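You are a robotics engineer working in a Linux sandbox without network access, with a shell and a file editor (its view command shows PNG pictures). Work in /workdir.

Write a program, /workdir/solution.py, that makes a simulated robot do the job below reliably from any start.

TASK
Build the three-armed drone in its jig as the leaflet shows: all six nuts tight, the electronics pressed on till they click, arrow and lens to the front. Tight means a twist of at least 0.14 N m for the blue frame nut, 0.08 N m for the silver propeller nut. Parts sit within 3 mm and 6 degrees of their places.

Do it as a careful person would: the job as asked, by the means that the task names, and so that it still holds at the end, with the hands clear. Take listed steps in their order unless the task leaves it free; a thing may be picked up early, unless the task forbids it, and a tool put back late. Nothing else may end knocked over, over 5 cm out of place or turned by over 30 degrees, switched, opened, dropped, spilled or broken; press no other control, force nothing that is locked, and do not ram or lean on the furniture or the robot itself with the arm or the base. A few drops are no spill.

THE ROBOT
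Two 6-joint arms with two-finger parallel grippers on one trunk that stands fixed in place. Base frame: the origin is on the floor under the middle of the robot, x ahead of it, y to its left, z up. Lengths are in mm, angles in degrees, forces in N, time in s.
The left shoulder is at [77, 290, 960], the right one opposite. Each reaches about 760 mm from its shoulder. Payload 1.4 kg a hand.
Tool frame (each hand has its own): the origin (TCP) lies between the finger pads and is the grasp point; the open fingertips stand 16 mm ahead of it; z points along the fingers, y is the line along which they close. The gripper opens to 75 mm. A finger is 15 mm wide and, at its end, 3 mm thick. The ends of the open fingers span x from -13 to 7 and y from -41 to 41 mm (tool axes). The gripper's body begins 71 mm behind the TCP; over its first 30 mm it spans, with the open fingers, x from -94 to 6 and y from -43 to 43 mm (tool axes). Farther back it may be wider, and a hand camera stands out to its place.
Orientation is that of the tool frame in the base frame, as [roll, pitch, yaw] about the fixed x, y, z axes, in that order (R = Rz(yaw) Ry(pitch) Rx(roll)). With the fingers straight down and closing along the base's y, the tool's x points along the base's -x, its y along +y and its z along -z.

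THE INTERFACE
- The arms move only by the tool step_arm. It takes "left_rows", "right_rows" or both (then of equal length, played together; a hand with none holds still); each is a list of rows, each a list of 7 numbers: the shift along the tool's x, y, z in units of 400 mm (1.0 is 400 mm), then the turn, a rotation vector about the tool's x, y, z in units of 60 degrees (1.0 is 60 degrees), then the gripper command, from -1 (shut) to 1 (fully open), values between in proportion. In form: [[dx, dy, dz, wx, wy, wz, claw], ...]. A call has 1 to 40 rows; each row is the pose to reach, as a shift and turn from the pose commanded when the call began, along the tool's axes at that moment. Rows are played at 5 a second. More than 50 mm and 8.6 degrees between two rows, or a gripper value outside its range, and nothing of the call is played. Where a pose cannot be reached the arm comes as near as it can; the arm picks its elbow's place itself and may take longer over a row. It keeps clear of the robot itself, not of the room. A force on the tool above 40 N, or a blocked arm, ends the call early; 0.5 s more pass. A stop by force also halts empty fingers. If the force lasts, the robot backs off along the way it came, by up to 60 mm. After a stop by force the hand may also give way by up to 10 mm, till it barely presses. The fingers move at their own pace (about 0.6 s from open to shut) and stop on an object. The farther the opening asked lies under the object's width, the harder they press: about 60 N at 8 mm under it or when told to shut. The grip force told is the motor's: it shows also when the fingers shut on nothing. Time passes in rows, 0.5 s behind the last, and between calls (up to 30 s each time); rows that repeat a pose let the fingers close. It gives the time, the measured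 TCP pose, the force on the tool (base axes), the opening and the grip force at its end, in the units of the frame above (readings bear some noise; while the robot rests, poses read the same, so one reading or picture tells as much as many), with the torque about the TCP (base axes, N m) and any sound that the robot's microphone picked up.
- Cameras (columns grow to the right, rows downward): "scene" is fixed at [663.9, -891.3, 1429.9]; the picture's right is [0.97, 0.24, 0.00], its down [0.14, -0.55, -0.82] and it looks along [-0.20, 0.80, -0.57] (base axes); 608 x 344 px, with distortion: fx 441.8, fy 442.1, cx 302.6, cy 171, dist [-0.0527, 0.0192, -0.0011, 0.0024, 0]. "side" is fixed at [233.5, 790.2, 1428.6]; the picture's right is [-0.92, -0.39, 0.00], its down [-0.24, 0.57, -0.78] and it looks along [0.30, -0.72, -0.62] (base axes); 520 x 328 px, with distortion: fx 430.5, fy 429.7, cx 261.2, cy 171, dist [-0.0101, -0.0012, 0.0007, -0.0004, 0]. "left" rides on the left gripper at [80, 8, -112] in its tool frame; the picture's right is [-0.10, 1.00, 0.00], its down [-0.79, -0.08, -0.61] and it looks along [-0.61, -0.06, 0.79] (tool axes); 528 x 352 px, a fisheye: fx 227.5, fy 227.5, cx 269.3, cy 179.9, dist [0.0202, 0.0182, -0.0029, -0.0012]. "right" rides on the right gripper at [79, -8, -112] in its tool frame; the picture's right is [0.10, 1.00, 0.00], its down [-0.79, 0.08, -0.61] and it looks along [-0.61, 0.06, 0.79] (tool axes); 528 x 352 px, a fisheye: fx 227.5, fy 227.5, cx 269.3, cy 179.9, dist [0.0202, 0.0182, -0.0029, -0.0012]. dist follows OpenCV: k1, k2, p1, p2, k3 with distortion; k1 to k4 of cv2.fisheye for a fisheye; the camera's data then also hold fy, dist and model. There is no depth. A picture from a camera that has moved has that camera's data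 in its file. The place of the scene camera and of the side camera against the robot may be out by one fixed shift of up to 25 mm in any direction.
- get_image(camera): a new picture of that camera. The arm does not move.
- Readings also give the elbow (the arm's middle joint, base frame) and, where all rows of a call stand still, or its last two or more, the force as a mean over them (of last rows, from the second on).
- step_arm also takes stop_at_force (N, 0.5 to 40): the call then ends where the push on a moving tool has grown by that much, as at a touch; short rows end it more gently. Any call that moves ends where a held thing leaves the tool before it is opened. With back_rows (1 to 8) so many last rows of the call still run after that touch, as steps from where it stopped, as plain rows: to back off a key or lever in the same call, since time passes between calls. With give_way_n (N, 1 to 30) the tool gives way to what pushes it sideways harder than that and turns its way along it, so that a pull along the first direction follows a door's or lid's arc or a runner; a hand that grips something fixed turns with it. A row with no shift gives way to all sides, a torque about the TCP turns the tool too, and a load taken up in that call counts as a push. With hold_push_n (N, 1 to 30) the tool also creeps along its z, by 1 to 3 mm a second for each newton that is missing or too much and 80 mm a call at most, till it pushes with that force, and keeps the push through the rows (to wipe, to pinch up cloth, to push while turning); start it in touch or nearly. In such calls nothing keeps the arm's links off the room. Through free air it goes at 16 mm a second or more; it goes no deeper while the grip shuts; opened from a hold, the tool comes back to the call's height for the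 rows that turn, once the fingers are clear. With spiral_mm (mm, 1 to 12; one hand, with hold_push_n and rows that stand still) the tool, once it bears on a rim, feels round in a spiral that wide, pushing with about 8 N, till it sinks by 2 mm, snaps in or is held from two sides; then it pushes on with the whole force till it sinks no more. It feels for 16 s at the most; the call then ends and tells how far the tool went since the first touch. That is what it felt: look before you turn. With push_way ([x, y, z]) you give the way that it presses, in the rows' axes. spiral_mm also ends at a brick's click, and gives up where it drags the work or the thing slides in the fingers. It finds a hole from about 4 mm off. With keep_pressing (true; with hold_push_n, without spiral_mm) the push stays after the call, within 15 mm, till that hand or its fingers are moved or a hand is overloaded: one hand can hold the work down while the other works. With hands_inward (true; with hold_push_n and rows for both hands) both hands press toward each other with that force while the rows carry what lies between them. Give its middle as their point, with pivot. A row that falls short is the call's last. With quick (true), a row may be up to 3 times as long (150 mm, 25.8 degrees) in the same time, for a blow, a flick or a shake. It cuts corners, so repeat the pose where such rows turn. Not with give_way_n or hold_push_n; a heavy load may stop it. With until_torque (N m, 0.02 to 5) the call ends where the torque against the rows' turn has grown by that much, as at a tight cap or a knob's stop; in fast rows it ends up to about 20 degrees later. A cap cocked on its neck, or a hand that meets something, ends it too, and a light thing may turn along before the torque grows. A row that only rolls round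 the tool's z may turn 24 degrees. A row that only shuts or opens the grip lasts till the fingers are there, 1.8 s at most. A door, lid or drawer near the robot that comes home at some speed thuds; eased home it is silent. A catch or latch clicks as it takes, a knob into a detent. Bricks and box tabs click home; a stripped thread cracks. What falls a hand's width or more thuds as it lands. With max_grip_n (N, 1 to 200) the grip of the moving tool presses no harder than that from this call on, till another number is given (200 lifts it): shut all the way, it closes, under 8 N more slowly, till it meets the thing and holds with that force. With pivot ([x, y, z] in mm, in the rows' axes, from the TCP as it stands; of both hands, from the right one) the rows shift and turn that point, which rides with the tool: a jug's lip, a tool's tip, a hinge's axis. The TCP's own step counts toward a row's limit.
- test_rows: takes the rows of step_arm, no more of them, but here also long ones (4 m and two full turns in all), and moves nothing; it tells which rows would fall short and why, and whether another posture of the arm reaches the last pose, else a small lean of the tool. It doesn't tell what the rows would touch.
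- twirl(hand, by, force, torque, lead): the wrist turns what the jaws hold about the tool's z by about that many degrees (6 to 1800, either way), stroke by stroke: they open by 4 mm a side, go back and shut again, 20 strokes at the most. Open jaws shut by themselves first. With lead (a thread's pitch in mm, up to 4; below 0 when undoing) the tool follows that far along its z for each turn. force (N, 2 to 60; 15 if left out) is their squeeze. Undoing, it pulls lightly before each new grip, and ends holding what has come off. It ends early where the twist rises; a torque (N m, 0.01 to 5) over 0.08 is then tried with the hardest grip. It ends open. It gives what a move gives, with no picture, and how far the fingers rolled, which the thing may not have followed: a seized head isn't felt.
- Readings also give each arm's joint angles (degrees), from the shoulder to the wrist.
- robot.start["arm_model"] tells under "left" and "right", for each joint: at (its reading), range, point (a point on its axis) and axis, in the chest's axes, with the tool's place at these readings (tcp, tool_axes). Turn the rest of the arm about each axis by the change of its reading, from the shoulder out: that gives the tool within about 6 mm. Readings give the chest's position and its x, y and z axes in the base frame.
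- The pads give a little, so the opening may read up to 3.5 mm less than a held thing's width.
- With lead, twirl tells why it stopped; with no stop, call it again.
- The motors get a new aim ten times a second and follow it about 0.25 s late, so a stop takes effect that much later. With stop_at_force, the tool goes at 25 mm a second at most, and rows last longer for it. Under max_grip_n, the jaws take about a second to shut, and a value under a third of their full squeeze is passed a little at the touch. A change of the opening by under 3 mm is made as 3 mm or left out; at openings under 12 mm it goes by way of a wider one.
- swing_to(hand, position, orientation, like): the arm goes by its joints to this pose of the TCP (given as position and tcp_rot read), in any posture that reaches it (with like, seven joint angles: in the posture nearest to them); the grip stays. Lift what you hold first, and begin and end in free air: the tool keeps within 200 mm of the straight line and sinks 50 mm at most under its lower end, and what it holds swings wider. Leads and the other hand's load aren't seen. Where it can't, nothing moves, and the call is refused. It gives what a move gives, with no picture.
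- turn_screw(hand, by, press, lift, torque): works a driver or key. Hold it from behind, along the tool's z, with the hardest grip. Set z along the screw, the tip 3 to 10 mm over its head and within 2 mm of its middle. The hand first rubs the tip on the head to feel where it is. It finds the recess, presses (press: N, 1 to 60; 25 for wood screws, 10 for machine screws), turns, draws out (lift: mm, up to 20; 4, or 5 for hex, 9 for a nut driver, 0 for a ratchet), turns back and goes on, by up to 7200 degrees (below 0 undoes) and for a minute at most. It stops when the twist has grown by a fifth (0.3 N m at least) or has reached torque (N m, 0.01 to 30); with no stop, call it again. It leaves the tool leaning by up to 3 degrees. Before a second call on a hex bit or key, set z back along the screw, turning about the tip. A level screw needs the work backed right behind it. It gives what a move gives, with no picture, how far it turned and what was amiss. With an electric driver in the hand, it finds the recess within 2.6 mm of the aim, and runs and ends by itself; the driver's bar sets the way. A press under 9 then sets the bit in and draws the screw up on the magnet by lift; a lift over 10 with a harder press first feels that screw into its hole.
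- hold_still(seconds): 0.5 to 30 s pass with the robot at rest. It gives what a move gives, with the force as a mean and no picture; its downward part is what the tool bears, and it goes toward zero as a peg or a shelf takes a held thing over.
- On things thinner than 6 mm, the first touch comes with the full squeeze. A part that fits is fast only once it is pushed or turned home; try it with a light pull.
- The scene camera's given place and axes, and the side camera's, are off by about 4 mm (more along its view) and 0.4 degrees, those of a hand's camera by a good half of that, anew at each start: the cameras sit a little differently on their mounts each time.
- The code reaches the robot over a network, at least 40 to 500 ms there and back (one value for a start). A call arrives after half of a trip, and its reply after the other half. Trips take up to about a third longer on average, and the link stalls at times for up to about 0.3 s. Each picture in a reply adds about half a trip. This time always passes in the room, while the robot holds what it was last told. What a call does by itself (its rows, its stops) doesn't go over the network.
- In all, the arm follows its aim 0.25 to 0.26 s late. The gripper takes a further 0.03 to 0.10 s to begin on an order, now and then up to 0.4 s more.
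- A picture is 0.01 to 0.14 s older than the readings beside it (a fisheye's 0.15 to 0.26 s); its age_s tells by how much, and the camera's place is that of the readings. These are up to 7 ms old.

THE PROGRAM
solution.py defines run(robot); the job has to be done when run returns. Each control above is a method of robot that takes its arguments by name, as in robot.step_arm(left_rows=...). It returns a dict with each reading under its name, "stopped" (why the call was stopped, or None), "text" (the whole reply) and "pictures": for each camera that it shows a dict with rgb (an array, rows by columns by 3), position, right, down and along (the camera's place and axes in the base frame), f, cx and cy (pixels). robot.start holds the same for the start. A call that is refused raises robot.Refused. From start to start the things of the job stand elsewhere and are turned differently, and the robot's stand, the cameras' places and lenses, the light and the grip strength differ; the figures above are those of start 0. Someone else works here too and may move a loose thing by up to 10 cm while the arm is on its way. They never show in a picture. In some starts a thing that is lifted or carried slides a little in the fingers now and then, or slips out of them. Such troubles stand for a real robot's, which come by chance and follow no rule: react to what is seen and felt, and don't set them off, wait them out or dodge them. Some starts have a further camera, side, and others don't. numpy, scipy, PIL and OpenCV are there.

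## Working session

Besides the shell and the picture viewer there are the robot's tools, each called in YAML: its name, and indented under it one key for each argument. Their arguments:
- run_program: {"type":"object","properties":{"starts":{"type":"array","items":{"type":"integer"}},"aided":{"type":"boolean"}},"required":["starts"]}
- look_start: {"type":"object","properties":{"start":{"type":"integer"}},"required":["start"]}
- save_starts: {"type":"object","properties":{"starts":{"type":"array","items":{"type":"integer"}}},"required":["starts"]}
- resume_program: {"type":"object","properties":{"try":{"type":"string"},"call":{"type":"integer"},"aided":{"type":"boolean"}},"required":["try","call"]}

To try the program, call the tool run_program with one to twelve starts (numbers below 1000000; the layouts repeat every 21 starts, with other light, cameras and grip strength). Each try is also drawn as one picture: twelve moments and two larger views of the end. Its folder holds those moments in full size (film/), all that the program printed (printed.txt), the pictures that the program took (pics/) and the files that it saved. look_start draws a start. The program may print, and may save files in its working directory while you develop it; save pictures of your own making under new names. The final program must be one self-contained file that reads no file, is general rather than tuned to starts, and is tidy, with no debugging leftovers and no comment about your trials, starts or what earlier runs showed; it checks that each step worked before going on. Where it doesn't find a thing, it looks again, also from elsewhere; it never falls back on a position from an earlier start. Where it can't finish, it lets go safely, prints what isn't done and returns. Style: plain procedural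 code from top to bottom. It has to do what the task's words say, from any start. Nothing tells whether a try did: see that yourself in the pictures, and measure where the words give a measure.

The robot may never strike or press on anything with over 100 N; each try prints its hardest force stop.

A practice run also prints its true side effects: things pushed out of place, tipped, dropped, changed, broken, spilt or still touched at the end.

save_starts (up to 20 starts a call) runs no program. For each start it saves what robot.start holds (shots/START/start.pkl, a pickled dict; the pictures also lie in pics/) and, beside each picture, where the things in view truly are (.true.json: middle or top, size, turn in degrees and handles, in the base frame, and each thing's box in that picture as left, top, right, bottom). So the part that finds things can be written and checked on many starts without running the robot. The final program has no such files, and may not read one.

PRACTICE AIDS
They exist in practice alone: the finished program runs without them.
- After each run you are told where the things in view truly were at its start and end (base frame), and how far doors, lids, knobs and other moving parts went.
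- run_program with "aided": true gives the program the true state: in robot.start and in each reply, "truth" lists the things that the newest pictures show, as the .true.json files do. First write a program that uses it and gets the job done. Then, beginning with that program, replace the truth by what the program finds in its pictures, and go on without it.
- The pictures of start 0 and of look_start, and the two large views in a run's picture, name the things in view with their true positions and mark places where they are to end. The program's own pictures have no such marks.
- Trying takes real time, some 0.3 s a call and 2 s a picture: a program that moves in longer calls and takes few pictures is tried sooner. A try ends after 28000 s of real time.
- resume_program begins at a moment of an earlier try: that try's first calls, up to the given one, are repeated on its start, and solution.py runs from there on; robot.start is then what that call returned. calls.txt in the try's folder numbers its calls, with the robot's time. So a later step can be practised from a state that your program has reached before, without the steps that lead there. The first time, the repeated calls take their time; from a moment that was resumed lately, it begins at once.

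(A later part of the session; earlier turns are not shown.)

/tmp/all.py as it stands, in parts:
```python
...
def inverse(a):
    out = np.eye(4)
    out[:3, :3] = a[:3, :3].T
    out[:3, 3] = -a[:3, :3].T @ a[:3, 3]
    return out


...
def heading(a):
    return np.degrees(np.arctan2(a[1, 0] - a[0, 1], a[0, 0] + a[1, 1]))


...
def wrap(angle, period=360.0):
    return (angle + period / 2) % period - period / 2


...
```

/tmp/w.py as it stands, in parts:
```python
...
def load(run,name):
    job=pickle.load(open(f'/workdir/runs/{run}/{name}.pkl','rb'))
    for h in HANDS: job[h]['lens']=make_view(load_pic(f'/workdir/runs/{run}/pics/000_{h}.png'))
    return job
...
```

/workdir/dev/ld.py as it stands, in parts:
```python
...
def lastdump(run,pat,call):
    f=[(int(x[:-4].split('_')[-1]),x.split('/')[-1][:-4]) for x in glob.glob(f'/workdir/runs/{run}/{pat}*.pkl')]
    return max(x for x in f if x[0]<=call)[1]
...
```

View /tmp/pv.png

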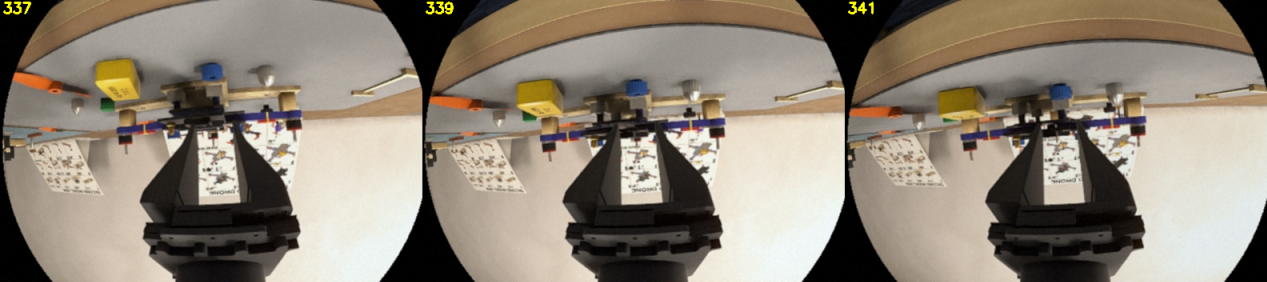

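```bash
cd /workdir; cat > /tmp/ay.py <<'E'
exec(open('/workdir/dev/ld.py').read())
for s in (22,23,25,26,30,33,34,35,81):
    run=f'051_start{s}'; out=[]
    for k in (3,4,5,6,7,9,10,12,13,16,18):
        job=pickle.load(open(f"/workdir/runs/{run}/{lastdump(run,'seat%d_'%k,99999)}.pkl",'rb')); base=job['parts'][0]['at']
        out.append(f"{k}:"+",".join("%+.1f"%wrap(heading(inverse(base)@st['part']['at'])-st['yaw']) for st in job['seats'][1:4]))
    print(s,*out)
E
python /tmp/ay.py; for s in 33 81 26; do grep -A1 "CHECK arm" runs/051_start$s/log.txt | cut -c1-120 | tr -s ' '; done
```

```text
22 3:+0.6,+0.4,+0.3 4:+0.1,+0.7,-0.2 5:-0.4,+0.4,-1.0 6:-0.3,+1.8,-1.1 7:-1.0,+2.4,-1.1 9:-0.2,+2.5,-1.2 10:-0.2,+2.6,-1.1 12:-0.3,+2.1,-0.8 13:+0.1,+2.4,-1.4 16:+0.0,+2.1,-1.5 18:-0.2,+2.3,-0.9
23 3:-0.1,-0.2,-0.6 4:-0.4,+0.5,+0.0 5:+0.1,-0.1,-0.1 6:-1.3,+1.0,-0.2 7:-0.1,+1.5,+0.1 9:-1.2,+1.7,-0.1 10:-1.0,+1.6,-0.0 12:-1.1,+1.5,+0.1 13:-0.9,+1.7,-0.3 16:-0.7,+0.0,+0.4 18:-0.4,+1.5,-0.2
25 3:-1.0,-0.2,-0.2 4:-1.4,+1.0,+0.2 5:-0.7,+0.7,-0.5 6:-1.0,+1.2,-0.9 7:-1.3,+1.7,-0.9 9:-1.4,+1.7,-1.5 10:-1.3,+2.1,-1.0 12:-0.6,+1.7,-0.5 13:-1.4,+1.6,-1.3 16:-0.3,+0.4,-0.6 18:-0.9,+1.3,-0.9
26 3:+0.4,+0.0,+0.0 4:+0.3,+0.5,-0.2 5:-0.2,+0.1,-1.2 6:-0.7,+2.3,-1.1 7:-0.9,+2.7,-1.0 9:-0.8,+2.8,-1.2 10:-0.9,+2.6,-0.8 12:-0.7,+2.6,-1.1 13:-0.7,+2.6,-1.3 16:-0.5,+0.7,-0.7 18:-0.5,+2.8,-1.5
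30 3:-0.5,-0.0,-0.4 4:-0.3,+1.0,-0.0 5:-0.5,+0.8,-1.2 6:-0.3,+1.7,-0.8 7:-0.4,+0.8,-1.6 9:-0.4,+1.3,-2.1 10:-0.3,+1.5,-1.7 12:-0.4,+1.2,-1.5 13:-0.2,+1.0,-2.4 16:-0.1,+1.3,-2.1 18:-0.1,+0.8,-1.7
33 3:+0.3,+0.0,-0.6 4:+0.0,+0.8,-0.2 5:+0.2,+0.2,-1.3 6:-0.5,+1.5,-1.1 7:-0.5,+2.5,-1.4 9:-2.7,+2.5,-1.3 10:-2.6,+2.3,-1.2 12:-2.3,+2.8,-1.2 13:-2.3,+2.4,-1.1 16:-0.5,+2.5,-1.5 18:-2.6,+2.4,-1.0
34 3:+0.1,+0.7,-0.0 4:+0.5,+1.4,+0.1 5:+0.4,+0.8,+0.0 6:+0.1,+0.8,-0.7 7:+0.4,+0.6,-0.8 9:+0.0,+1.3,-1.1 10:+0.2,+1.4,-1.0 12:+0.1,+1.7,-1.1 13:+0.0,+1.4,-0.8 16:-0.1,+0.5,-1.0 18:+0.2,+1.1,-1.1
35 3:+0.2,+0.1,+0.2 4:-0.3,+0.9,+0.2 5:-0.3,+0.1,-0.4 6:-1.3,+1.7,-0.4 7:-1.5,+2.5,-0.7 9:-1.2,+2.8,-0.4 10:-1.3,+1.6,-0.2 12:-1.2,+2.3,-0.5 13:-1.1,+2.4,-0.3 16:-0.3,+0.5,-0.2 18:-0.6,+2.2,-0.9
81 3:+0.3,-0.4,+0.0 4:-0.4,+0.1,-0.1 5:-0.7,+0.1,+0.0 6:-1.5,+2.2,+0.0 7:-2.0,+2.1,+0.3 9:-2.1,+2.4,-0.4 10:-2.2,+2.0,+0.2 12:-2.1,+2.0,+0.1 13:-2.2,+2.1,-0.2 16:-0.0,+2.2,-0.8 18:-1.4,+2.6,-0.0
CHECK arm 0.65 [-0.73 -0.72 -0.18 -0.59 0.3 -0.32]
 TRUTH motor arm [ 1.65 76.73 52. ] [128.0, 27.0, 44.0] 90.06 {'tilt': 0, 'foot_top_z': [773.0, 817.0]}
--
CHECK arm 0.66 [ 0.44 -0.04 -0.33 0.05 -0.99 0.62]
 TRUTH motor arm [ 0.81 -75.27 52. ] [128.0, 27.0, 44.0] -90.94 {'tilt': 0, 'foot_top_z': [773.0, 817.0]}
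--
CHECK arm 0.72 [-0.47 0.31 -0.4 1.79 0.74 0.37]
 TRUTH motor arm [96.73 -1.17 52. ] [128.0, 27.0, 44.0] -0.94 {'tilt': 0, 'foot_top_z': [773.0, 817.0]}
CHECK arm 0.72 [-0.51 0.5 -0.3 0.2 -0.4 0.09]
 TRUTH motor arm [-0.44 74.12 52. ] [128.0, 27.0, 44.0] 89.4 {'tilt': 0, 'foot_top_z': [773.0, 817.0]}
--
CHECK arm 0.62 [-0.33 -0. -0.82 0.24 0.1 0.29]
 TRUTH motor arm [ -2.03 -78.61 52. ] [128.0, 27.0, 44.0] -90.6 {'tilt': 0, 'foot_top_z': [773.0, 817.0]}
--
CHECK arm 0.7 [-0.39 -0.41 -0.42 -0.92 0.81 -0.1 ]
 TRUTH motor arm [94.93 -3.25 52. ] [128.0, 27.0, 44.0] -0.6 {'tilt': 0, 'foot_top_z': [773.0, 817.0]}
CHECK arm 0.71 [-0.03 -0.87 -0.25 -0.2 -1.87 -0.16]
 TRUTH motor arm [-0.38 76.58 52. ] [128.0, 27.0, 44.0] 90.07 {'tilt': 0, 'foot_top_z': [773.0, 817.0]}
--
CHECK arm 0.83 [-0.3 0.41 -0.17 0.04 -0.18 0.4 ]
 TRUTH motor arm [ -0.19 -76.42 52. ] [128.0, 27.0, 44.0] -89.93 {'tilt': 0, 'foot_top_z': [773.0, 817.0]}
--
CHECK arm 0.76 [-0.48 0.49 -0.38 0.46 0.74 0.09]
 TRUTH motor arm [94.72 -0.3 52. ] [128.0, 27.0, 44.0] 0.07 {'tilt': 0, 'foot_top_z': [773.0, 817.0]}
```

```bash
cd /workdir; wc -c src/*.py; cat mk.sh; cat src/a_base.py src/b_solids.py
```

```text
  1366 src/a_base.py
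  3976 src/b_solids.py
  7651 src/c_models.py
 13312 src/d_vision.py
  3803 src/e_kinematics.py
 12310 src/f_motion.py
 11079 src/g_finding.py
 28327 src/h_planning.py
 25594 src/i_handling.py
  5892 src/j_survey.py
 13946 src/k_build.py
127256 total
#!/bin/bash
cd /workdir; cat src/*.py dev/xlib2.py "$@" > solution.py
import functools
import itertools

import cv2
import numpy as np
from scipy.linalg import block_diag
from scipy.spatial import KDTree
from scipy.spatial.transform import Rotation

# ---------------------------------------------------------------- poses (4 x 4 matrices; mm and degrees)

UP = np.array([0.0, 0.0, 1.0])


def pose(place=(0, 0, 0), turn=(0, 0, 0)):
    """A pose from a place and a rotation vector."""
    out = np.eye(4)
    out[:3, :3] = cv2.Rodrigues(np.radians(np.array(turn, float)))[0]
    out[:3, 3] = place
    return out


def inverse(a):
    out = np.eye(4)
    out[:3, :3] = a[:3, :3].T
    out[:3, 3] = -a[:3, :3].T @ a[:3, 3]
    return out


def carry(a, points):
    return np.asarray(points, float) @ a[:3, :3].T + a[:3, 3]


def turn_of(a):
    return Rotation.from_matrix(a[:3, :3]).as_rotvec(degrees=True)


def heading(a):
    return np.degrees(np.arctan2(a[1, 0] - a[0, 1], a[0, 0] + a[1, 1]))


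def lean(a):
    return np.degrees(np.arccos(np.clip(a[2, 2], -1, 1)))


def about(point, shift=(0, 0, 0), turn=(0, 0, 0)):
    """The motion that turns about a point and then shifts."""
    return pose(np.add(point, shift), turn) @ pose(-np.asarray(point, float))


def unit(v):
    return v / (np.linalg.norm(v, axis=-1, keepdims=True) + 1e-12)


def wrap(angle, period=360.0):
    return (angle + period / 2) % period - period / 2


# ---------------------------------------------------------------- shapes, made of convex solids

def rect(x0, x1, y0, y1):
    return np.array([[x0, y0], [x1, y0], [x1, y1], [x0, y1]], float)


def disc(radius, x=0.0, y=0.0, corners=16):
    a = np.arange(corners) * 2 * np.pi / corners
    radius *= 2 / (1 + np.cos(np.pi / corners)) if corners > 8 else 1
    return np.c_[x + radius * np.cos(a), y + radius * np.sin(a)]


def solid(outline, z0, z1, colour, top=None, at=None, trust=1.0):
    """A prism or frustum over a convex outline; trust is how much its edges count in a fit."""
    n = len(outline)
    top = outline if top is None else top
    v = np.r_[np.c_[outline, np.full(n, z0)], np.c_[top, np.full(n, z1)]]
    v = v if at is None else carry(at, v)
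    i = np.arange(n)
    j = (i + 1) % n
    cap = np.cross(v[1] - v[0], v[2] - v[1])
    normals = unit(np.r_[np.cross(v[j + n] - v[i], v[i + n] - v[j]), [-cap, cap]])
    offsets = np.sum(normals * v[np.r_[i, 0, n]], 1)
    edges = np.r_[np.c_[i, j, i, np.full(n, n)], np.c_[i + n, j + n, i, np.full(n, n + 1)], np.c_[j, j + n, i, j]]
    middle = (v.min(0) + v.max(0)) / 2
    return dict(v=v, normals=normals, offsets=offsets, edges=edges, colour=np.array(colour, float), trust=trust,
                middle=middle, radius=np.linalg.norm(v - middle, axis=1).max())


def rod(radius, z0, z1, colour, x=0.0, y=0.0, top=None, **more):
    return solid(disc(radius, x, y), z0, z1, colour, None if top is None else disc(top, x, y), **more)


def shape(solids, faint=False):
    """Solids with their edges packed into arrays."""
    return dict(solids=solids, faint=faint,
                a=np.concatenate([s["v"][s["edges"][:, 0]] for s in solids]),
                b=np.concatenate([s["v"][s["edges"][:, 1]] for s in solids]),
                n1=np.concatenate([s["normals"][s["edges"][:, 2]] for s in solids]),
                n2=np.concatenate([s["normals"][s["edges"][:, 3]] for s in solids]),
                owner=np.concatenate([np.full(len(s["edges"]), k) for k, s in enumerate(solids)]),
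                middle=np.array([s["middle"] for s in solids]), radius=np.array([s["radius"] for s in solids]),
                colour=np.array([s["colour"] for s in solids]), trust=np.array([s["trust"] for s in solids]))


def merged(bodies):
    """One shape, in base axes, of (shape, pose) bodies."""
    solids = []
    for form, at in bodies:
        for s in form["solids"]:
            normals = s["normals"] @ at[:3, :3].T
            solids.append(dict(s, v=carry(at, s["v"]), middle=carry(at, s["middle"]), normals=normals,
                               offsets=s["offsets"] + normals @ at[:3, 3]))
    return shape(solids)


def cast(bodies, eye, rays):
    """What each ray meets first among (shape, pose) bodies: distance, body, solid, normal and colour."""
    far = np.full(len(rays), np.inf)
    body, part = np.full(len(rays), -1), np.full(len(rays), -1)
    normal, colour = np.tile(UP, (len(rays), 1)), np.tile(np.array(MAT, float), (len(rays), 1))
    for b, (form, at) in enumerate(bodies):
        o, d = carry(inverse(at), eye), rays @ at[:3, :3]
        to = form["middle"] - o
        square = np.sum(to * to, 1) - form["radius"] ** 2
        near = (to @ d.T > np.sqrt(np.maximum(square, 0))[:, None]) | (square < 0)[:, None]
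        for k in np.flatnonzero(near.any(1)):
            s, i = form["solids"][k], np.flatnonzero(near[k])
            slope = d[i] @ s["normals"].T + 1e-12
            t = (s["offsets"] - s["normals"] @ o) / slope
            entry = np.where(slope < 0, t, -np.inf)
            face, t_in = entry.argmax(1), entry.max(1)
            hit = (t_in < np.where(slope > 0, t, np.inf).min(1)) & (t_in > 0) & (t_in < far[i])
            i = i[hit]
            far[i], body[i], part[i], colour[i] = t_in[hit], b, k, s["colour"]
            normal[i] = s["normals"][face[hit]] @ at[:3, :3].T
    return far, body, part, normal, colour * (0.74 + 0.26 * normal[:, 2:])
```

```bash
cd /workdir; cat src/h_planning.py
```

```text
# ---------------------------------------------------------------- room for the hand, ways and grasps

# Where a part may be pinched: point, width, headings of the hand in the part's axes, and a handicap.
# Rough pinches let the part turn in the fingers, or reach down to its pocket's rim, and serve only to bring it nearer.
ANY, SQUARE, ALONG, ACROSS, ROUGH = range(0, 360, 15), (0, 90, 180, 270), (0, 180), (90, 270), 10
PINCHES = {
    "arm": [((18, 0, 6), 14, ALONG, 0), ((42, 0, 7), 14, ALONG, 1), ((-10, 0, 6), 14, ALONG, 4), ((60, 0, 6), 14, ALONG, 3),
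            ((82, 0, 19), 23.5, ANY, ROUGH)],
    "plate": [((-42, 0, 4), 60, ALONG, 0), ((-30, 0, 4), 60, ALONG, 0), ((38, 0, 3), 60, ALONG, 3), ((-70, 0, 3), 60, ALONG, 5),
              ((62, 0, 3), 60, ALONG, 5), ((38, -19, 22), 4, ANY, ROUGH)],
    "frame nut": [((0, 0, 7), 17, ANY, 0)],
    "battery": [((0, 0, 12), 28, ACROSS, 0), ((0, 0, 12), 54, ALONG, 1), ((0, 14, 12), 28, ACROSS, 3), ((0, -14, 12), 28, ACROSS, 3),
                ((0, 0, 12), 44, (60, 75, 105, 120, 240, 255, 285, 300), ROUGH), ((0, 0, 12), 60, (15, 30, 150, 165, 195, 210, 330, 345), ROUGH),
                *[((0, y, 12), 36, [a + b for a in ACROSS for b in (-30, -15, 0, 15, 30)], ROUGH + 1) for y in (-19, 19)]],
    "controller": [((0, 0, 10), 34, SQUARE, 0), ((0, 0, 10), 46, ANY, ROUGH),
                   *[((x, y, 10), 40, (a - 15, a, a + 15), ROUGH + 1) for x, y, a in ((-10, 0, 0), (0, -10, 90), (10, 0, 180), (0, 10, 270))]],
    "camera": [((0, 0, 13), 19, ALONG, 0), ((0, 0, 13), 26, ANY, ROUGH), ((-4.5, 0, 13), 27, ANY, ROUGH + 2)],
    "receiver": [((0, 0, 10), 18, ALONG, 0), ((0, 0, 10), 14, ACROSS, 0), ((0, 0, 10), 23, ANY, ROUGH)],
    "antenna": [((0, 0, 43), 14.6, ANY, 0), ((0, 0, 24), 3.6, ANY, 2)],
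    "GPS": [((0, 0, 13), 25.4, ANY, 0)],
    "propeller": [((0, 0, 5.5), 15, ALONG, 0), ((0, 0, 5.5), 38, [a + b for a in ALONG for b in (-30, -15, 15, 30, 45)], ROUGH),
                  ((0, 0, 5.5), 38, (135, 315), ROUGH + 14),
                  *[((x, 0, 4), 42 - 0.6 * abs(x), [a + b for a in ALONG], ROUGH + 20 + abs(x / 20) ** 3 + abs(b) / 2)
                    for x in (-30, 30, -37, 37) for b in (-15, 0, 15)]],
    "propeller nut": [((0, 0, 7), 16.4, ANY, 0)],
}
# Balls that hold a hand (middle in the tool's axes, radius), and five along its arm.
BALLS = np.array([[0, 0, 0, 40], [-25, 0, -40, 55], [-44, 0, -85, 72], [-44, 0, -135, 60], [-44, 0, -175, 55], [25, 0, -120, 35],
                  [75, 0, -115, 35], *[[0, 0, 0, 55]] * 5])


def skin(form, spacing=3.0):
    """Points on the edges and the upper faces of a shape."""
    if "skin" not in form:
        count = np.ceil(np.linalg.norm(form["b"] - form["a"], axis=1) / spacing).astype(int)
        points = [np.linspace(a, b, n + 1) for a, b, n in zip(form["a"], form["b"], count)]
        low, high = form["a"].min(0), form["a"].max(0)
        floor = np.mgrid[low[0]:high[0]:spacing, low[1]:high[1]:spacing, 0:1].reshape(3, -1).T
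        rays = unit(floor - 1e5 * UP)
        far = cast([(form, np.eye(4))], 1e5 * UP, rays)[0]
        points = np.concatenate(points + [1e5 * UP + rays[far < np.inf] * far[far < np.inf, None]])
        form["skin"] = points[np.unique(np.round(points / 1.5), axis=0, return_index=True)[1]]
    return form["skin"]


def obstacles(job, *left_out):
    return np.concatenate([np.zeros((0, 3))] + [carry(at, skin(form)) for form, at in bodies(job, *left_out) + job["to_come"]])


@functools.lru_cache(maxsize=None)
def hand_solids(width, opening):
    """The half of the hand at positive y, with the room that a finger sweeps between a width and an opening."""
    a, b = width / 2, opening / 2
    waist = rect(-25, 7, a, b + 7.5)
    return [solid(waist, -11, 16, BLACK, rect(-4.5, 7, a, b + 3)), solid(rect(-78, 7, a + 2, b + 36), -71, -11, BLACK, waist),
            solid(rect(-100, -45, -1, max(50, b + 42)), -64, -46, BLACK),
            solid(rect(-108, 10, -1, max(50, b + 42)), -100, -64, BLACK), solid(rect(-140, -10, -1, 40), -250, -100, BLACK),
            solid(rect(-15, 88, -1, 18), -130, -118, BLACK),
            solid(rect(-11, 11, -1, 26), -22, 2, BLACK, at=pose([80, 0, -112], [0, -37.6, 0]))]


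def hand_hull(opening):
    hull = np.concatenate([np.linspace(s["v"][a], s["v"][b], 7) for s in hand_solids(0, opening) for a, b in s["edges"][:, :2]])
    return np.r_[hull, hull * [1, -1, 1]]


def room(tools, points, width, opening):
    """For each tool pose, how far the hand stays from the points and its body from the mat, and how high its tips are."""
    solids = hand_solids(width, opening)
    corners = np.concatenate([s["v"] for s in solids])
    corners = np.r_[corners, corners * [1, -1, 1]]
    heights = tools[:, 2, :3] @ corners.T + tools[:, 2, 3:] - MAT_TOP
    out = np.minimum(heights[:, corners[:, 2] < -40].min(1) / 2 - 1, 15)
    for k, tool in enumerate(tools):
        x, y, z = local = tool[:3, :3].T @ points.T - (tool[:3, 3] @ tool[:3, :3])[:, None]
        local[1] = np.abs(y)
        local = local[:, (z < 23) & (y < opening / 2 + 22 - 0.5 * z) & (np.abs(x) < np.minimum(30 - 1.8 * z, 155))]
        for s in solids:
            out[k] = (s["normals"] @ local - s["offsets"][:, None]).max(0).min(initial=out[k])
    return out, heights.min(1)


def pinch_at(point, yaw, pitch, depth=4):
    """The tool pose whose fingertips reach past a point by a depth."""
    return tool_at(point, yaw, pitch) @ pose([-1.2 - 3 * np.sin(np.radians(pitch)), 0, depth - 16])


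def tipped_pinches(kind):
    """The pinches of the upright part that close level after it has tipped, and rough ones about its middle."""
    form, found = SHAPES[kind], []
    for point, width, yaws, handicap in PINCHES[upright(kind)]:
        lines = [(form["rest"] @ tool_at(point, yaw))[:3, 1] for yaw in yaws]
        found.append((carry(form["rest"], point), width, [round(np.degrees(np.arctan2(-x, y))) for x, y, z in lines if abs(z) < 0.12], handicap))
    for yaw in ANY:
        along, across, height = carry(pose(turn=-yaw * UP), skin(form)).T
        near = np.abs(along) < 10
        middle = carry(pose(turn=yaw * UP), [0, (across[near].min() + across[near].max()) / 2, 0.55 * height[near].max()])
        found += [(middle, np.ptp(across[near]), [yaw], ROUGH + np.ptp(across[near]) / 15)] * bool(np.ptp(across[near]) < 45)
    return found


def grasps(kind):
    """All ways to hold a part: the tool's pose in the part's axes, the width, a merit, and a number shared by alike ones."""
    form = SHAPES[kind]
    if "grasps" not in form:
        found, groups, period = [], {}, 360 // SYMMETRY.get(kind, 1)
        for k, (point, width, yaws, handicap) in enumerate(PINCHES[kind] if kind in KIT else tipped_pinches(kind)):
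            blade = (np.sign(point[0]) if kind in KIT else 1.25) * (upright(kind) == "propeller")
            for yaw in yaws:
                pinch = (*carry(pose(turn=-yaw * UP), point).round(1), yaw % period, handicap)
                for pitch in (*range(-50, 30, 10), *range(28, 47, 3), *range(48, 57, 2)):
                    for depth in (2.5, 4, 5.5, 7.5):
                        rough = handicap >= ROUGH or kind in POCKETS and point[2] - depth < 6.5
                        found.append(dict(tool=pinch_at(point, yaw, pitch, depth), width=width, rough=rough, name=(k, yaw, pitch, depth),
                                          merit=depth - 1.5 - handicap - 0.12 * abs(pitch - 5), blade=blade,
                                          way=(pinch, pitch), group=groups.setdefault((pinch, pitch, depth), len(groups))))
        form.update(grasps=found, fits={}, **{key: np.array([g[key] for g in found]) for key in ("tool", "merit", "rough", "blade", "group")})
    return form["grasps"]


def tool_on(at, grasp):
    """The tool's pose for a grasp, or for all of a shape's. A blade is pinched with the tips on the ground, however it leans."""
    if not np.any(grasp["blade"]):
        return at @ grasp["tool"]
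    return np.where(np.not_equal(grasp["blade"], 0)[..., None, None], pose([*at[:2, 3], MAT_TOP], heading(at) * UP), at) @ grasp["tool"]


def rolled_back(grasp):
    """A pinched blade stands up on edge. This turns the hand so that the propeller falls the right way up when let go."""
    return about(4 * UP, 3 * abs(grasp["blade"]) * UP, np.array([-27, -6, 0]) * grasp["blade"])


def spare_rating(spare, least):
    return np.where(spare > least, 4 * np.log(np.clip(spare, 1, 30) / 30), -np.inf)


def reach_rating(hand, tools, hover, least):
    """From 0 down, how near to the arm's limits tool poses are; -inf where they are beyond them or lie too flat."""
    usable = (np.abs(tools[..., 2, 1]) < 0.3) & (tools[..., 2, 2] < -0.5)
    return spare_rating(usable * np.minimum(ease(hand, tools), ease(hand, raised(tools, hover))), least)


def room_rating(kind, grasp, at, points, extra):
    """From 0 down, how much room a grasp of a part at a pose has, with the fingers extra mm wider; -inf with none."""
    form, width, tool = SHAPES[kind], grasp["width"], tool_on(at, grasp)
    if grasp["group"] not in form["fits"]:
        form["fits"][grasp["group"]] = room(raised(grasp["tool"], 1000)[None], skin(form) + 1000 * UP, width + 3, width + 3)[0][0] > 0.4
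    if not form["fits"][grasp["group"]]:
        return -np.inf
    free, low = room(np.array([tool, raised(tool, 12)]), points, width, min(width + extra, 75))
    if free.min() < 0.3 or low[0] < min(carry(at, form["a"])[:, 2].min() - MAT_TOP, 0) - 0.5:
        return -np.inf
    over = points[points[:, 2] > tool[2, 3]]
    free = min(*free, *room(np.array([raised(tool, height) for height in (24, 36, 48)]), over, width, min(width + extra, 75))[0] - 1.5, 6)
    return 6 * np.log((free + 0.6) / 6.6) if free >= 0.3 else -np.inf


def best_carry(hand, kind, start, goal, points, exact=True, floor=-80.0):
    """The best alike grasps to take a part at one pose and to put it at another: (rating, taking, putting) or None."""
    every, form, best = grasps(kind), SHAPES[kind], None
    reach = [reach_rating(hand, tool_on(start, form), 0, 3), reach_rating(hand, tool_on(goal, form), 25, 8 if exact else 3)]
    hopes = np.full((3, form["group"].max() + 1), -np.inf)
    for row, values in zip(hopes, (*reach, np.where(form["rough"] & exact, -np.inf, form["merit"]))):
        np.maximum.at(row, form["group"], values)
    for group in np.argsort(-hopes.sum(0)):
        if hopes[:, group].sum() <= floor:
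            break
        rating, chosen = hopes[:, group].sum(), []
        for side, (at, extra) in enumerate(((start, 12), (goal, 7))):
            top, members = (floor - rating + hopes[side, group], None), np.flatnonzero(form["group"] == group)
            for k in members[np.argsort(-reach[side][members], kind="stable")]:
                if reach[side][k] > top[0]:
                    value = reach[side][k] + room_rating(kind, every[k], at, points, extra)
                    top = (value, every[k]) if value > top[0] else top
            if top[1] is None:
                break
            rating += top[0] - hopes[side, group]
            chosen.append(top[1])
        if len(chosen) == 2:
            floor, best = rating, (rating, *chosen)
    return best


def best_way(kind, start, goals, points, exact=True, floor=-80.0):
    """The best carry by either hand to one of some goals: (rating, taking, putting, hand, goal) or None."""
    best = None
    for hand in HANDS:
        for goal in goals:
            found = best_carry(hand, kind, start, goal, points, exact, floor)
            floor, best = (found[0], (*found, hand, goal)) if found else (floor, best)
    return best


def promise(kind, at, points, exact, stages):
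    """For poses on the mat (places x headings), how well a hand could carry a part between them and a given pose."""
    every, form, best = grasps(kind), SHAPES[kind], np.full(stages.shape[:2], -np.inf)
    for hand in HANDS:
        hopes = reach_rating(hand, tool_on(at, form), 25 * exact, 8 if exact else 3) + np.where(form["rough"] & exact, -np.inf, form["merit"])
        tried = set()
        for k in np.argsort(-hopes)[:np.isfinite(hopes).sum()]:
            if len(tried) < 6 and every[k]["way"] not in tried:
                rating = hopes[k] + room_rating(kind, every[k], at, points, 7 if exact else 12)
                if rating > -np.inf:
                    tried.add(every[k]["way"])
                    best = np.maximum(best, rating + reach_rating(hand, stages @ every[k]["tool"], 0, 10))
    turns = SYMMETRY.get(kind, 1)
    return np.tile(best.reshape(len(best), turns, -1).max(1), turns)


def goals_of(seat):
    """The poses in which a part may be brought to rest on a seat."""
    return [raised(goal_of(dict(seat, yaw=yaw)), seat["rest"]) for yaw in (range(0, 180, 15) if seat["kind"] == "propeller" else [seat["yaw"]])]


def by_then(job, seat=None):
    """The job as it will stand when a seat's turn has come, or at the end."""
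    before = list(itertools.takewhile(lambda s: s is not seat, [s for s in job["seats"] if not s["part"]]))
    gone = {s["kind"] for s in before} - {seat and seat["kind"]}
    return dict(job, parts=[p for p in job["parts"] if p["state"] != "loose" or upright(p["kind"]) not in gone],
                to_come=[(SHAPES[s["kind"]], goal) for s in before for goal in goals_of(s)[::2]])


def access(job, part, *left_out):
    """How well a part can be picked up as it lies; -inf if not at all."""
    return (best_way(part["kind"], part["at"], [part["at"]], obstacles(job, part, *left_out), False) or [-np.inf])[0]


def stages_for(job, part, rest=np.eye(4)):
    """Poses of a part on the mat (places x headings), and for each 0 if it is free now and later, else -inf."""
    body, heights = carry(rest, skin(SHAPES[part["kind"]])[::2]) * [1, 1, 0], np.maximum(height_map(job, part), height_map(by_then(job), part))
    places = carry(job["jig"], level_grid(MAT_HALF - 15)[::10, ::10].reshape(-1, 3) + [*MAT_MIDDLE, -1])
    turns = np.array([pose(turn=[0, 0, heading(job["jig"]) + yaw]) @ pose(-body.mean(0)) for yaw in range(0, 360, 15)])
    free = np.zeros((len(places), len(turns)))
    for k, turn in enumerate(turns):
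        spots = places[:, None] + carry(turn, body)
        on_mat = (np.abs(carry(inverse(job["jig"]), spots)[..., :2] - MAT_MIDDLE) < MAT_HALF - 2 + 10 * (part["kind"] == "plate")).all((1, 2))
        free[:, k] = np.where(on_mat & (heights[map_cells(spots)].max(1) <= MAT_TOP), 0, -np.inf)
    return np.array([pose(place) for place in places])[:, None] @ turns @ rest, free


def roominess(job, part, places):
    return np.minimum(KDTree(obstacles(job, part)[:, :2]).query(places[:, :2])[0], 110)


def upright_goals(job, part, count):
    """Poses on some roomy places near the robot in which to let go of a tipped part."""
    stages, free = stages_for(job, part, SHAPES[part["kind"]]["righted"])
    places, goals = stages[..., :3, 3].mean(1), []
    hopes = roominess(job, part, places) - np.abs(reach_to(places) - 400) / 3 + free.max(1)
    for _ in range(count):
        k = hopes.argmax()
        goals += list(stages[k, free[k] == 0][::2])
        hopes[np.linalg.norm(places - places[k], axis=1) < 70] = -np.inf
    return goals


def best_stage(job, part, seat):
    """The carry to a free place on the mat from where a part best goes on to a seat, or is righted, and the rating of that."""
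    kind, now, exact = part["kind"], obstacles(job, part), part["kind"] in KIT
    goals, then = (goals_of(seat)[::2], obstacles(by_then(job, seat), part)) if exact else (upright_goals(job, part, 1), now)
    stages, free = stages_for(job, part)
    places, far = stages[..., :3, 3].mean(1), np.maximum(reach_to(stages[..., 3]) - 450, 0) / 25
    handy = -45 - np.linalg.norm(stages[..., :2, 3] - [380, 0], axis=-1) / 20
    onward = np.max([handy] + [promise(kind, goal, then, exact, stages) for goal in goals], 0)
    hopes = free + promise(kind, part["at"], now, False, stages) + onward - far
    hopes += (-np.linalg.norm(places - goal_of(seat)[:3, 3], axis=1) / 150 if exact else roominess(job, part, places) / 10)[:, None]
    best = (-np.inf, None, None)
    for _ in range(10):
        cell = np.unravel_index(hopes.argmax(), hopes.shape)
        first = best_way(kind, part["at"], [stages[cell]], now, False) if hopes[cell] > -np.inf else None
        put = first and stages[cell] @ rolled_back(first[2]) @ first[2]["tool"]
        if first and ease(first[3], put) > 3 and room(put[None], now, first[2]["width"], first[2]["width"])[0][0] > 0.2:
            second = (best_way(kind, stages[cell], goals, then, exact) or [handy[cell]])[0]
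            worth = first[0] / 2 + second - far[cell]
            best = (worth, first, second) if worth > best[0] else best
        hopes[np.linalg.norm(places - places[cell[0]], axis=1) < 45] -= 3
    return best[1:]


def ground_under(job, place):
    return MAT_TOP if (np.abs(carry(inverse(job["jig"]), place)[:2] - MAT_MIDDLE) < MAT_HALF).all() else MAT_TOP - 2


def combings(hand, part):
    """Ways for a fingertip that turn a propeller end-on to a hand or draw another part nearer: spots, the part's pose after, a handicap.

    A propeller that is pushed clockwise, on its blade's high edge, may roll over.
    """
    middle, inward = part["at"][:3, 3], toward_shoulder(hand, part["at"])
    if part["kind"] != "propeller":
        behind = np.max((middle - carry(part["at"], skin(SHAPES[part["kind"]]))) @ inward) + 10
        return [(middle + np.arange(-behind, 40, 4)[:, None] * inward, pose(35 * inward) @ part["at"], 0)]
    skew = wrap(heading(part["at"]) - bearing(hand, middle), 180)
    return [(np.array([middle + carry(pose(turn=angle * UP), side * far * inward) for angle in np.linspace(
        np.sign(turn) * (lead + 6) + turn, np.sign(turn) * lead, 16)]), about(middle, turn=-turn * UP) @ part["at"], far / 10 - side + 8 * (turn > 0))
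        for turn in (skew, skew - 180) if 10 < abs(turn) < 140 for side in (1, -1) for far, lead in ((32, 24), (44, 14))]


def best_comb(job, part, least):
    """The hand and the tool poses that comb a part best with shut fingers, which reach farthest with the camera aside."""
    points, heights, best = obstacles(job, part), height_map(job, part), (-np.inf, None, None)
    for hand in HANDS:
        for spots, after, handicap in combings(hand, part):
            then = access(job, dict(part, at=after), part)
            if then < least:
                continue
            handicap += min(-then, 60) / 2 + 10 * (heights[map_cells(carry(after, skin(SHAPES[part["kind"]])))].max() > MAT_TOP + 1)
            for roll, pitch in itertools.product((90, -90, 70, -70), range(21, 60, 2)):
                tip = tool_at(2.5 * UP, bearing(hand, spots[0]), pitch) @ pose(turn=roll * UP) @ pose([-1, 0, -15])
                tools = np.array([pose([*spot[:2], ground_under(job, spot)]) @ tip for spot in spots])
                rating = spare_rating(ease(hand, tools).min(), 3) - handicap - pitch / 10
                if rating > best[0] and room(raised(tools[::3], 5), points + 5 * UP, 0, 0)[0].min() > 1:
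                    best = (rating, hand, tools)
    return best[1:]


def best_drag(job, part):
    """The hand and the steepest tool poses that draw a far propeller nearer with the lowest corner of shut fingers in its bore."""
    points, middle, best = obstacles(job, part), part["at"][:3, 3], (-np.inf, None, None)
    hand = nearer_hand(middle)
    spots = [*middle[:2], MAT_TOP + 7] + np.arange(-1, 30, 3)[:, None] * toward_shoulder(hand, part["at"])
    skew = wrap(heading(part["at"]) - bearing(hand, middle), 180)
    for roll, pitch, yaw in itertools.product((50, -50, 60, -60, 70, -70, 80, -80), range(45, 68), (0, 12, -12)):
        tip = tool_at([0, 0, 0], bearing(hand, middle) + yaw, pitch) @ pose(turn=roll * UP)
        low = min(carry(tip, [[7, -2.5, 15], [7, 2.5, 15]]), key=lambda corner: corner[2])
        tools, rating = np.array([pose(spot - low) @ tip for spot in spots]), -pitch - (abs(roll) + abs(yaw)) / 20 - 8 * (roll * skew > 0)
        if rating > best[0] and ease(hand, tools).min() > 3.5 and room(raised(tools[::3], 2), points + 2 * UP, 0, 0)[0].min() > 0:
            best = (rating, hand, tools)
    return best[1:]


def height_map(job, *left_out):
    """The greatest height within about 14 mm of each place of a 4 mm grid."""
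    heights, points = np.full((300, 400), MAT_TOP, np.float32), obstacles(job, *left_out)
    np.maximum.at(heights, map_cells(points), points[:, 2])
    heights, (front, sides) = cv2.dilate(heights, cv2.getStructuringElement(cv2.MORPH_ELLIPSE, (9, 9))), map_cells(BOARD * [[1, -1, 1], [1, 1, 1]])
    heights[:front[0], sides[0]:sides[1]] = BOARD[2]
    return heights


def map_cells(points):
    return tuple(np.clip((points[..., k] + shift) / 4, 0, last).astype(int) for k, shift, last in ((0, 100, 299), (1, 800, 399)))


def above(hand, at, height):
    """A pose raised, out from under the shoulders' board, and drawn in or tilted where it would else near the arm's limits."""
    tips = carry(at, [[x, y, 16] for x in (-5, 7) for y in (-28, 28)])
    if (np.abs(tips).min(0) < BOARD + [4, 0, 0]).all():
        at = pose([(BOARD[0] + 4 - tips[:, 0].min()) * min(height / 30, 1), 0, 0]) @ at
    inward, across = toward_shoulder(hand, at), np.cross(UP, toward_shoulder(hand, at))
    changes = np.mgrid[0:150:2, -30:31:2].reshape(2, -1).T
    ways = np.tile(np.eye(4), (len(changes), 1, 1))
    ways[:, :3, :3] = Rotation.from_rotvec(changes[:, 1:] * across, degrees=True).as_matrix() @ at[:3, :3]
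    ways[:, :3, 3] = at[:3, 3] + height * UP + changes[:, :1] * inward
    lack = np.maximum(min(ease(hand, at), 8) - 0.1 - ease(hand, ways), 0)
    return ways[np.argmin(100 * lack + np.abs(changes) @ [1, 3])]


def route(job, hand, goal, opening=0):
    """A way up, over everything that is known, past the other arm and down to a pose: the rise and the rest, or None."""
    start, part, heights = wish(job, hand), job[hand]["held"], height_map(job)
    hull, beside = hand_hull(round(max(job[hand]["width"], opening))), true_pose(job, other(hand))[None]
    hull = np.r_[hull, carry(part["grip"], skin(SHAPES[part["kind"]])[::3])] if part else hull
    least = min(15, apart(hand, np.array([start, goal]), beside).min() - 3)
    for inward in (0, 80, 160):
        for level in np.arange(min(start[2, 3], goal[2, 3]), 1000, 10):
            ends = [above(hand, at, max(level - at[2, 3], 0)) for at in (start, goal)]
            drawn = [pose(inward * toward_shoulder(hand, at)) @ at for at in ends if inward]
            stops = [ends[0], *[at for at in drawn if ease(hand, at) > 5], ends[1]]
            way = [at for a, b in zip(stops, stops[1:]) for at in arc(hand, a, b)]
            points = np.array([carry(at, hull) for at in [ends[0]] + way])
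            if (points[..., 2] - heights[map_cells(points)]).min() > 10:
                break
        rise = line(start, ends[0], 12) + [ends[0]] if np.linalg.norm(gap(start, ends[0])[:3]) > 3 else []
        way += [ends[1]] + line(ends[1], goal, 12) if np.linalg.norm(gap(goal, ends[1])[:3]) > 3 else []
        if apart(hand, np.array(rise + way), beside).min() > least:
            return rise, way + [goal]
    return None


def arc(hand, start, goal):
    """Poses from one (left out) to another, with each joint turning evenly."""
    a, b, way = joints_for(hand, start)[0], joints_for(hand, goal)[0], gap(start, goal)
    count = int(max(np.linalg.norm(way[:3]) / 28, np.linalg.norm(way[3:]) / 6, np.abs(b - a).max() / 6)) + 2
    return [tool_for(hand, q) for q in np.linspace(a, b, count)[1:]]


def travel(job, hand, goal, opening=None):
    """Takes a hand through free air to a pose, and sets its opening on the way."""
    way = route(job, hand, goal, opening or 0)
    if way is None:
        raise Setback("the other arm is in the way")
    move(job, hand, way[0] + ([] if opening is None else [opening]) + way[1])
    behind = np.linalg.norm(gap(job[hand]["read"], job[hand]["aim"])[:3])
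    if behind > 30:
        raise Setback(f"the {hand} arm is held up")
    if behind > 9:
        say("ADRIFT", hand, gap(job[hand]["read"], job[hand]["aim"]))  #DBG
        aim_at(job, hand, job[hand]["aim"])
        say("  then", gap(job[hand]["read"], job[hand]["aim"]))  #DBG


def home_of(hand):
    side = np.sign(SHOULDER[hand][1])
    return tool_at([290, 420 * side, 960], 25 * side, 15)


def park(job, hand):
    """Takes a hand out of the way, after the other one if that bars the way."""
    if np.linalg.norm(gap(home_of(hand), wish(job, hand))[:3]) > 30:
        if route(job, hand, home_of(hand)) is None:
            travel(job, other(hand), home_of(other(hand)))
        travel(job, hand, home_of(hand))


def limb(hand, tools):
    """Middles of the balls that hold a hand and its arm, for tool poses."""
    swing, lift, elbow = np.radians(joints_for(hand, tools)[0].T[:3, :, None])
    out = np.cos(swing) * [1, 0, 0] + np.sin(swing) * [0, 1, 0]
    upper, fore = (np.sin(a) * out + np.cos(a) * UP for a in (lift, lift + elbow - np.radians(BEND)))
    arm = [SHOULDER[hand] + 20 * out + a * UPPER * upper + b * FORE * fore for a, b in ((0.6, 0), (1, 0), (1, 0.33), (1, 0.67), (1, 1))]
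    return np.concatenate([tools[:, None, :3, 3] + BALLS[:-5, :3] @ tools[:, :3, :3].swapaxes(1, 2), np.stack(arm, 1)], 1)


def apart(hand, tools, beside):
    """How far an arm stays, at each of some tool poses, from the other one at all of its poses beside."""
    far = np.linalg.norm(limb(hand, tools)[:, None, :, None] - limb(other(hand), beside)[None, :, None], axis=-1)
    return (far - BALLS[:, 3] - BALLS[:, 3:]).min((1, 2, 3))


def best_watch(job, hand, part, tool, sink):
    """The pose from which the other hand's camera best tells how far a part lies from the camera of a hand at a pose."""
    form, at, watcher = SHAPES[part["kind"]], tool @ part["grip"], other(hand)
    point, mount, fingers = at[:3, 3] + 5 * UP, job[watcher]["mount"], finger_shape(75)
    view, turns, sights = dict(job[watcher]["lens"], at=mount), [], []
    for slant, turn, pitch in itertools.product((38, 50, 62), range(-80, 81, 20), range(0, 50, 10)):
        lined, ray = tool_at([0, 0, 0], turn, pitch), tool_at([0, 0, 0], 0, slant)[:3, 2]
        rays = (ray + np.r_[0.2 * np.eye(3), -0.2 * np.eye(3)]) @ lined[:3, :3]
        if in_picture(view, project(view, mount[:3, 3] + 100 * rays), 8).all() and (cast([(fingers, np.eye(4))], mount[:3, 3], rays)[1] < 0).all():
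            turns.append(lined @ pose(-mount[:3, 3])), sights.append(ray)
    tools = np.array([pose(point, [0, 0, yaw]) @ pose(-far * ray) @ lined for far in (190, 230, 280, 340)
                      for yaw in range(0, 360, 12) for lined, ray in zip(turns, sights)])
    tools = tools[(ease(watcher, tools) > 12) & (tools[:, 2, 3] > MAT_TOP + 30)]
    beside = np.array([raised(tool, -sink), tool, above(hand, tool, 60)])
    swept = np.concatenate([carry(over @ part["grip"], skin(form)[::25]) for over in beside])
    free = np.minimum(apart(watcher, tools, beside), np.min(
        np.linalg.norm(limb(watcher, tools)[:, :3, None] - swept, axis=-1) - BALLS[:3, 3:], (1, 2)))
    tools, rated = tools[np.argsort(-free)[:np.sum(free > 28)]], []
    heights, hull, tried = height_map(job), hand_hull(75), set()
    others, ray = bodies(job, near=point), unit(point - (tool @ job[hand]["mount"])[:3, 3])
    for watch, spare in zip(tools, -np.sort(-free)):
        eye, points = tuple(carry(watch, mount[:3, 3]).round()), carry(watch, hull)
        if eye not in tried and (points[:, 2] - heights[map_cells(points)]).min() > 15:
            tried.add(eye)
            view.update(at=watch @ mount, near=[(finger_shape(part["width"]), tool @ pose([x, 0, 2])) for x in (-2, 2)])
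            edges = outline(view, form, at, others, most=120)
            points = carry(at, edges["local"])
            rates = edge_rates(view, points, edges["normal"]) @ ray * np.exp(-0.5 * (np.linalg.norm(points - point, axis=1) / 60) ** 2)
            worth = np.sum(edges["trust"] * np.tanh(np.linalg.norm(edges["step"], axis=1) / 40) * np.abs(rates) ** 1.3)
            rated.append((worth * min(1, 0.6 + spare / 120), watch))
    rated.sort(key=lambda entry: -entry[0])
    return next((watch for worth, watch in rated[:20] if route(job, watcher, watch, 75)), None)
```

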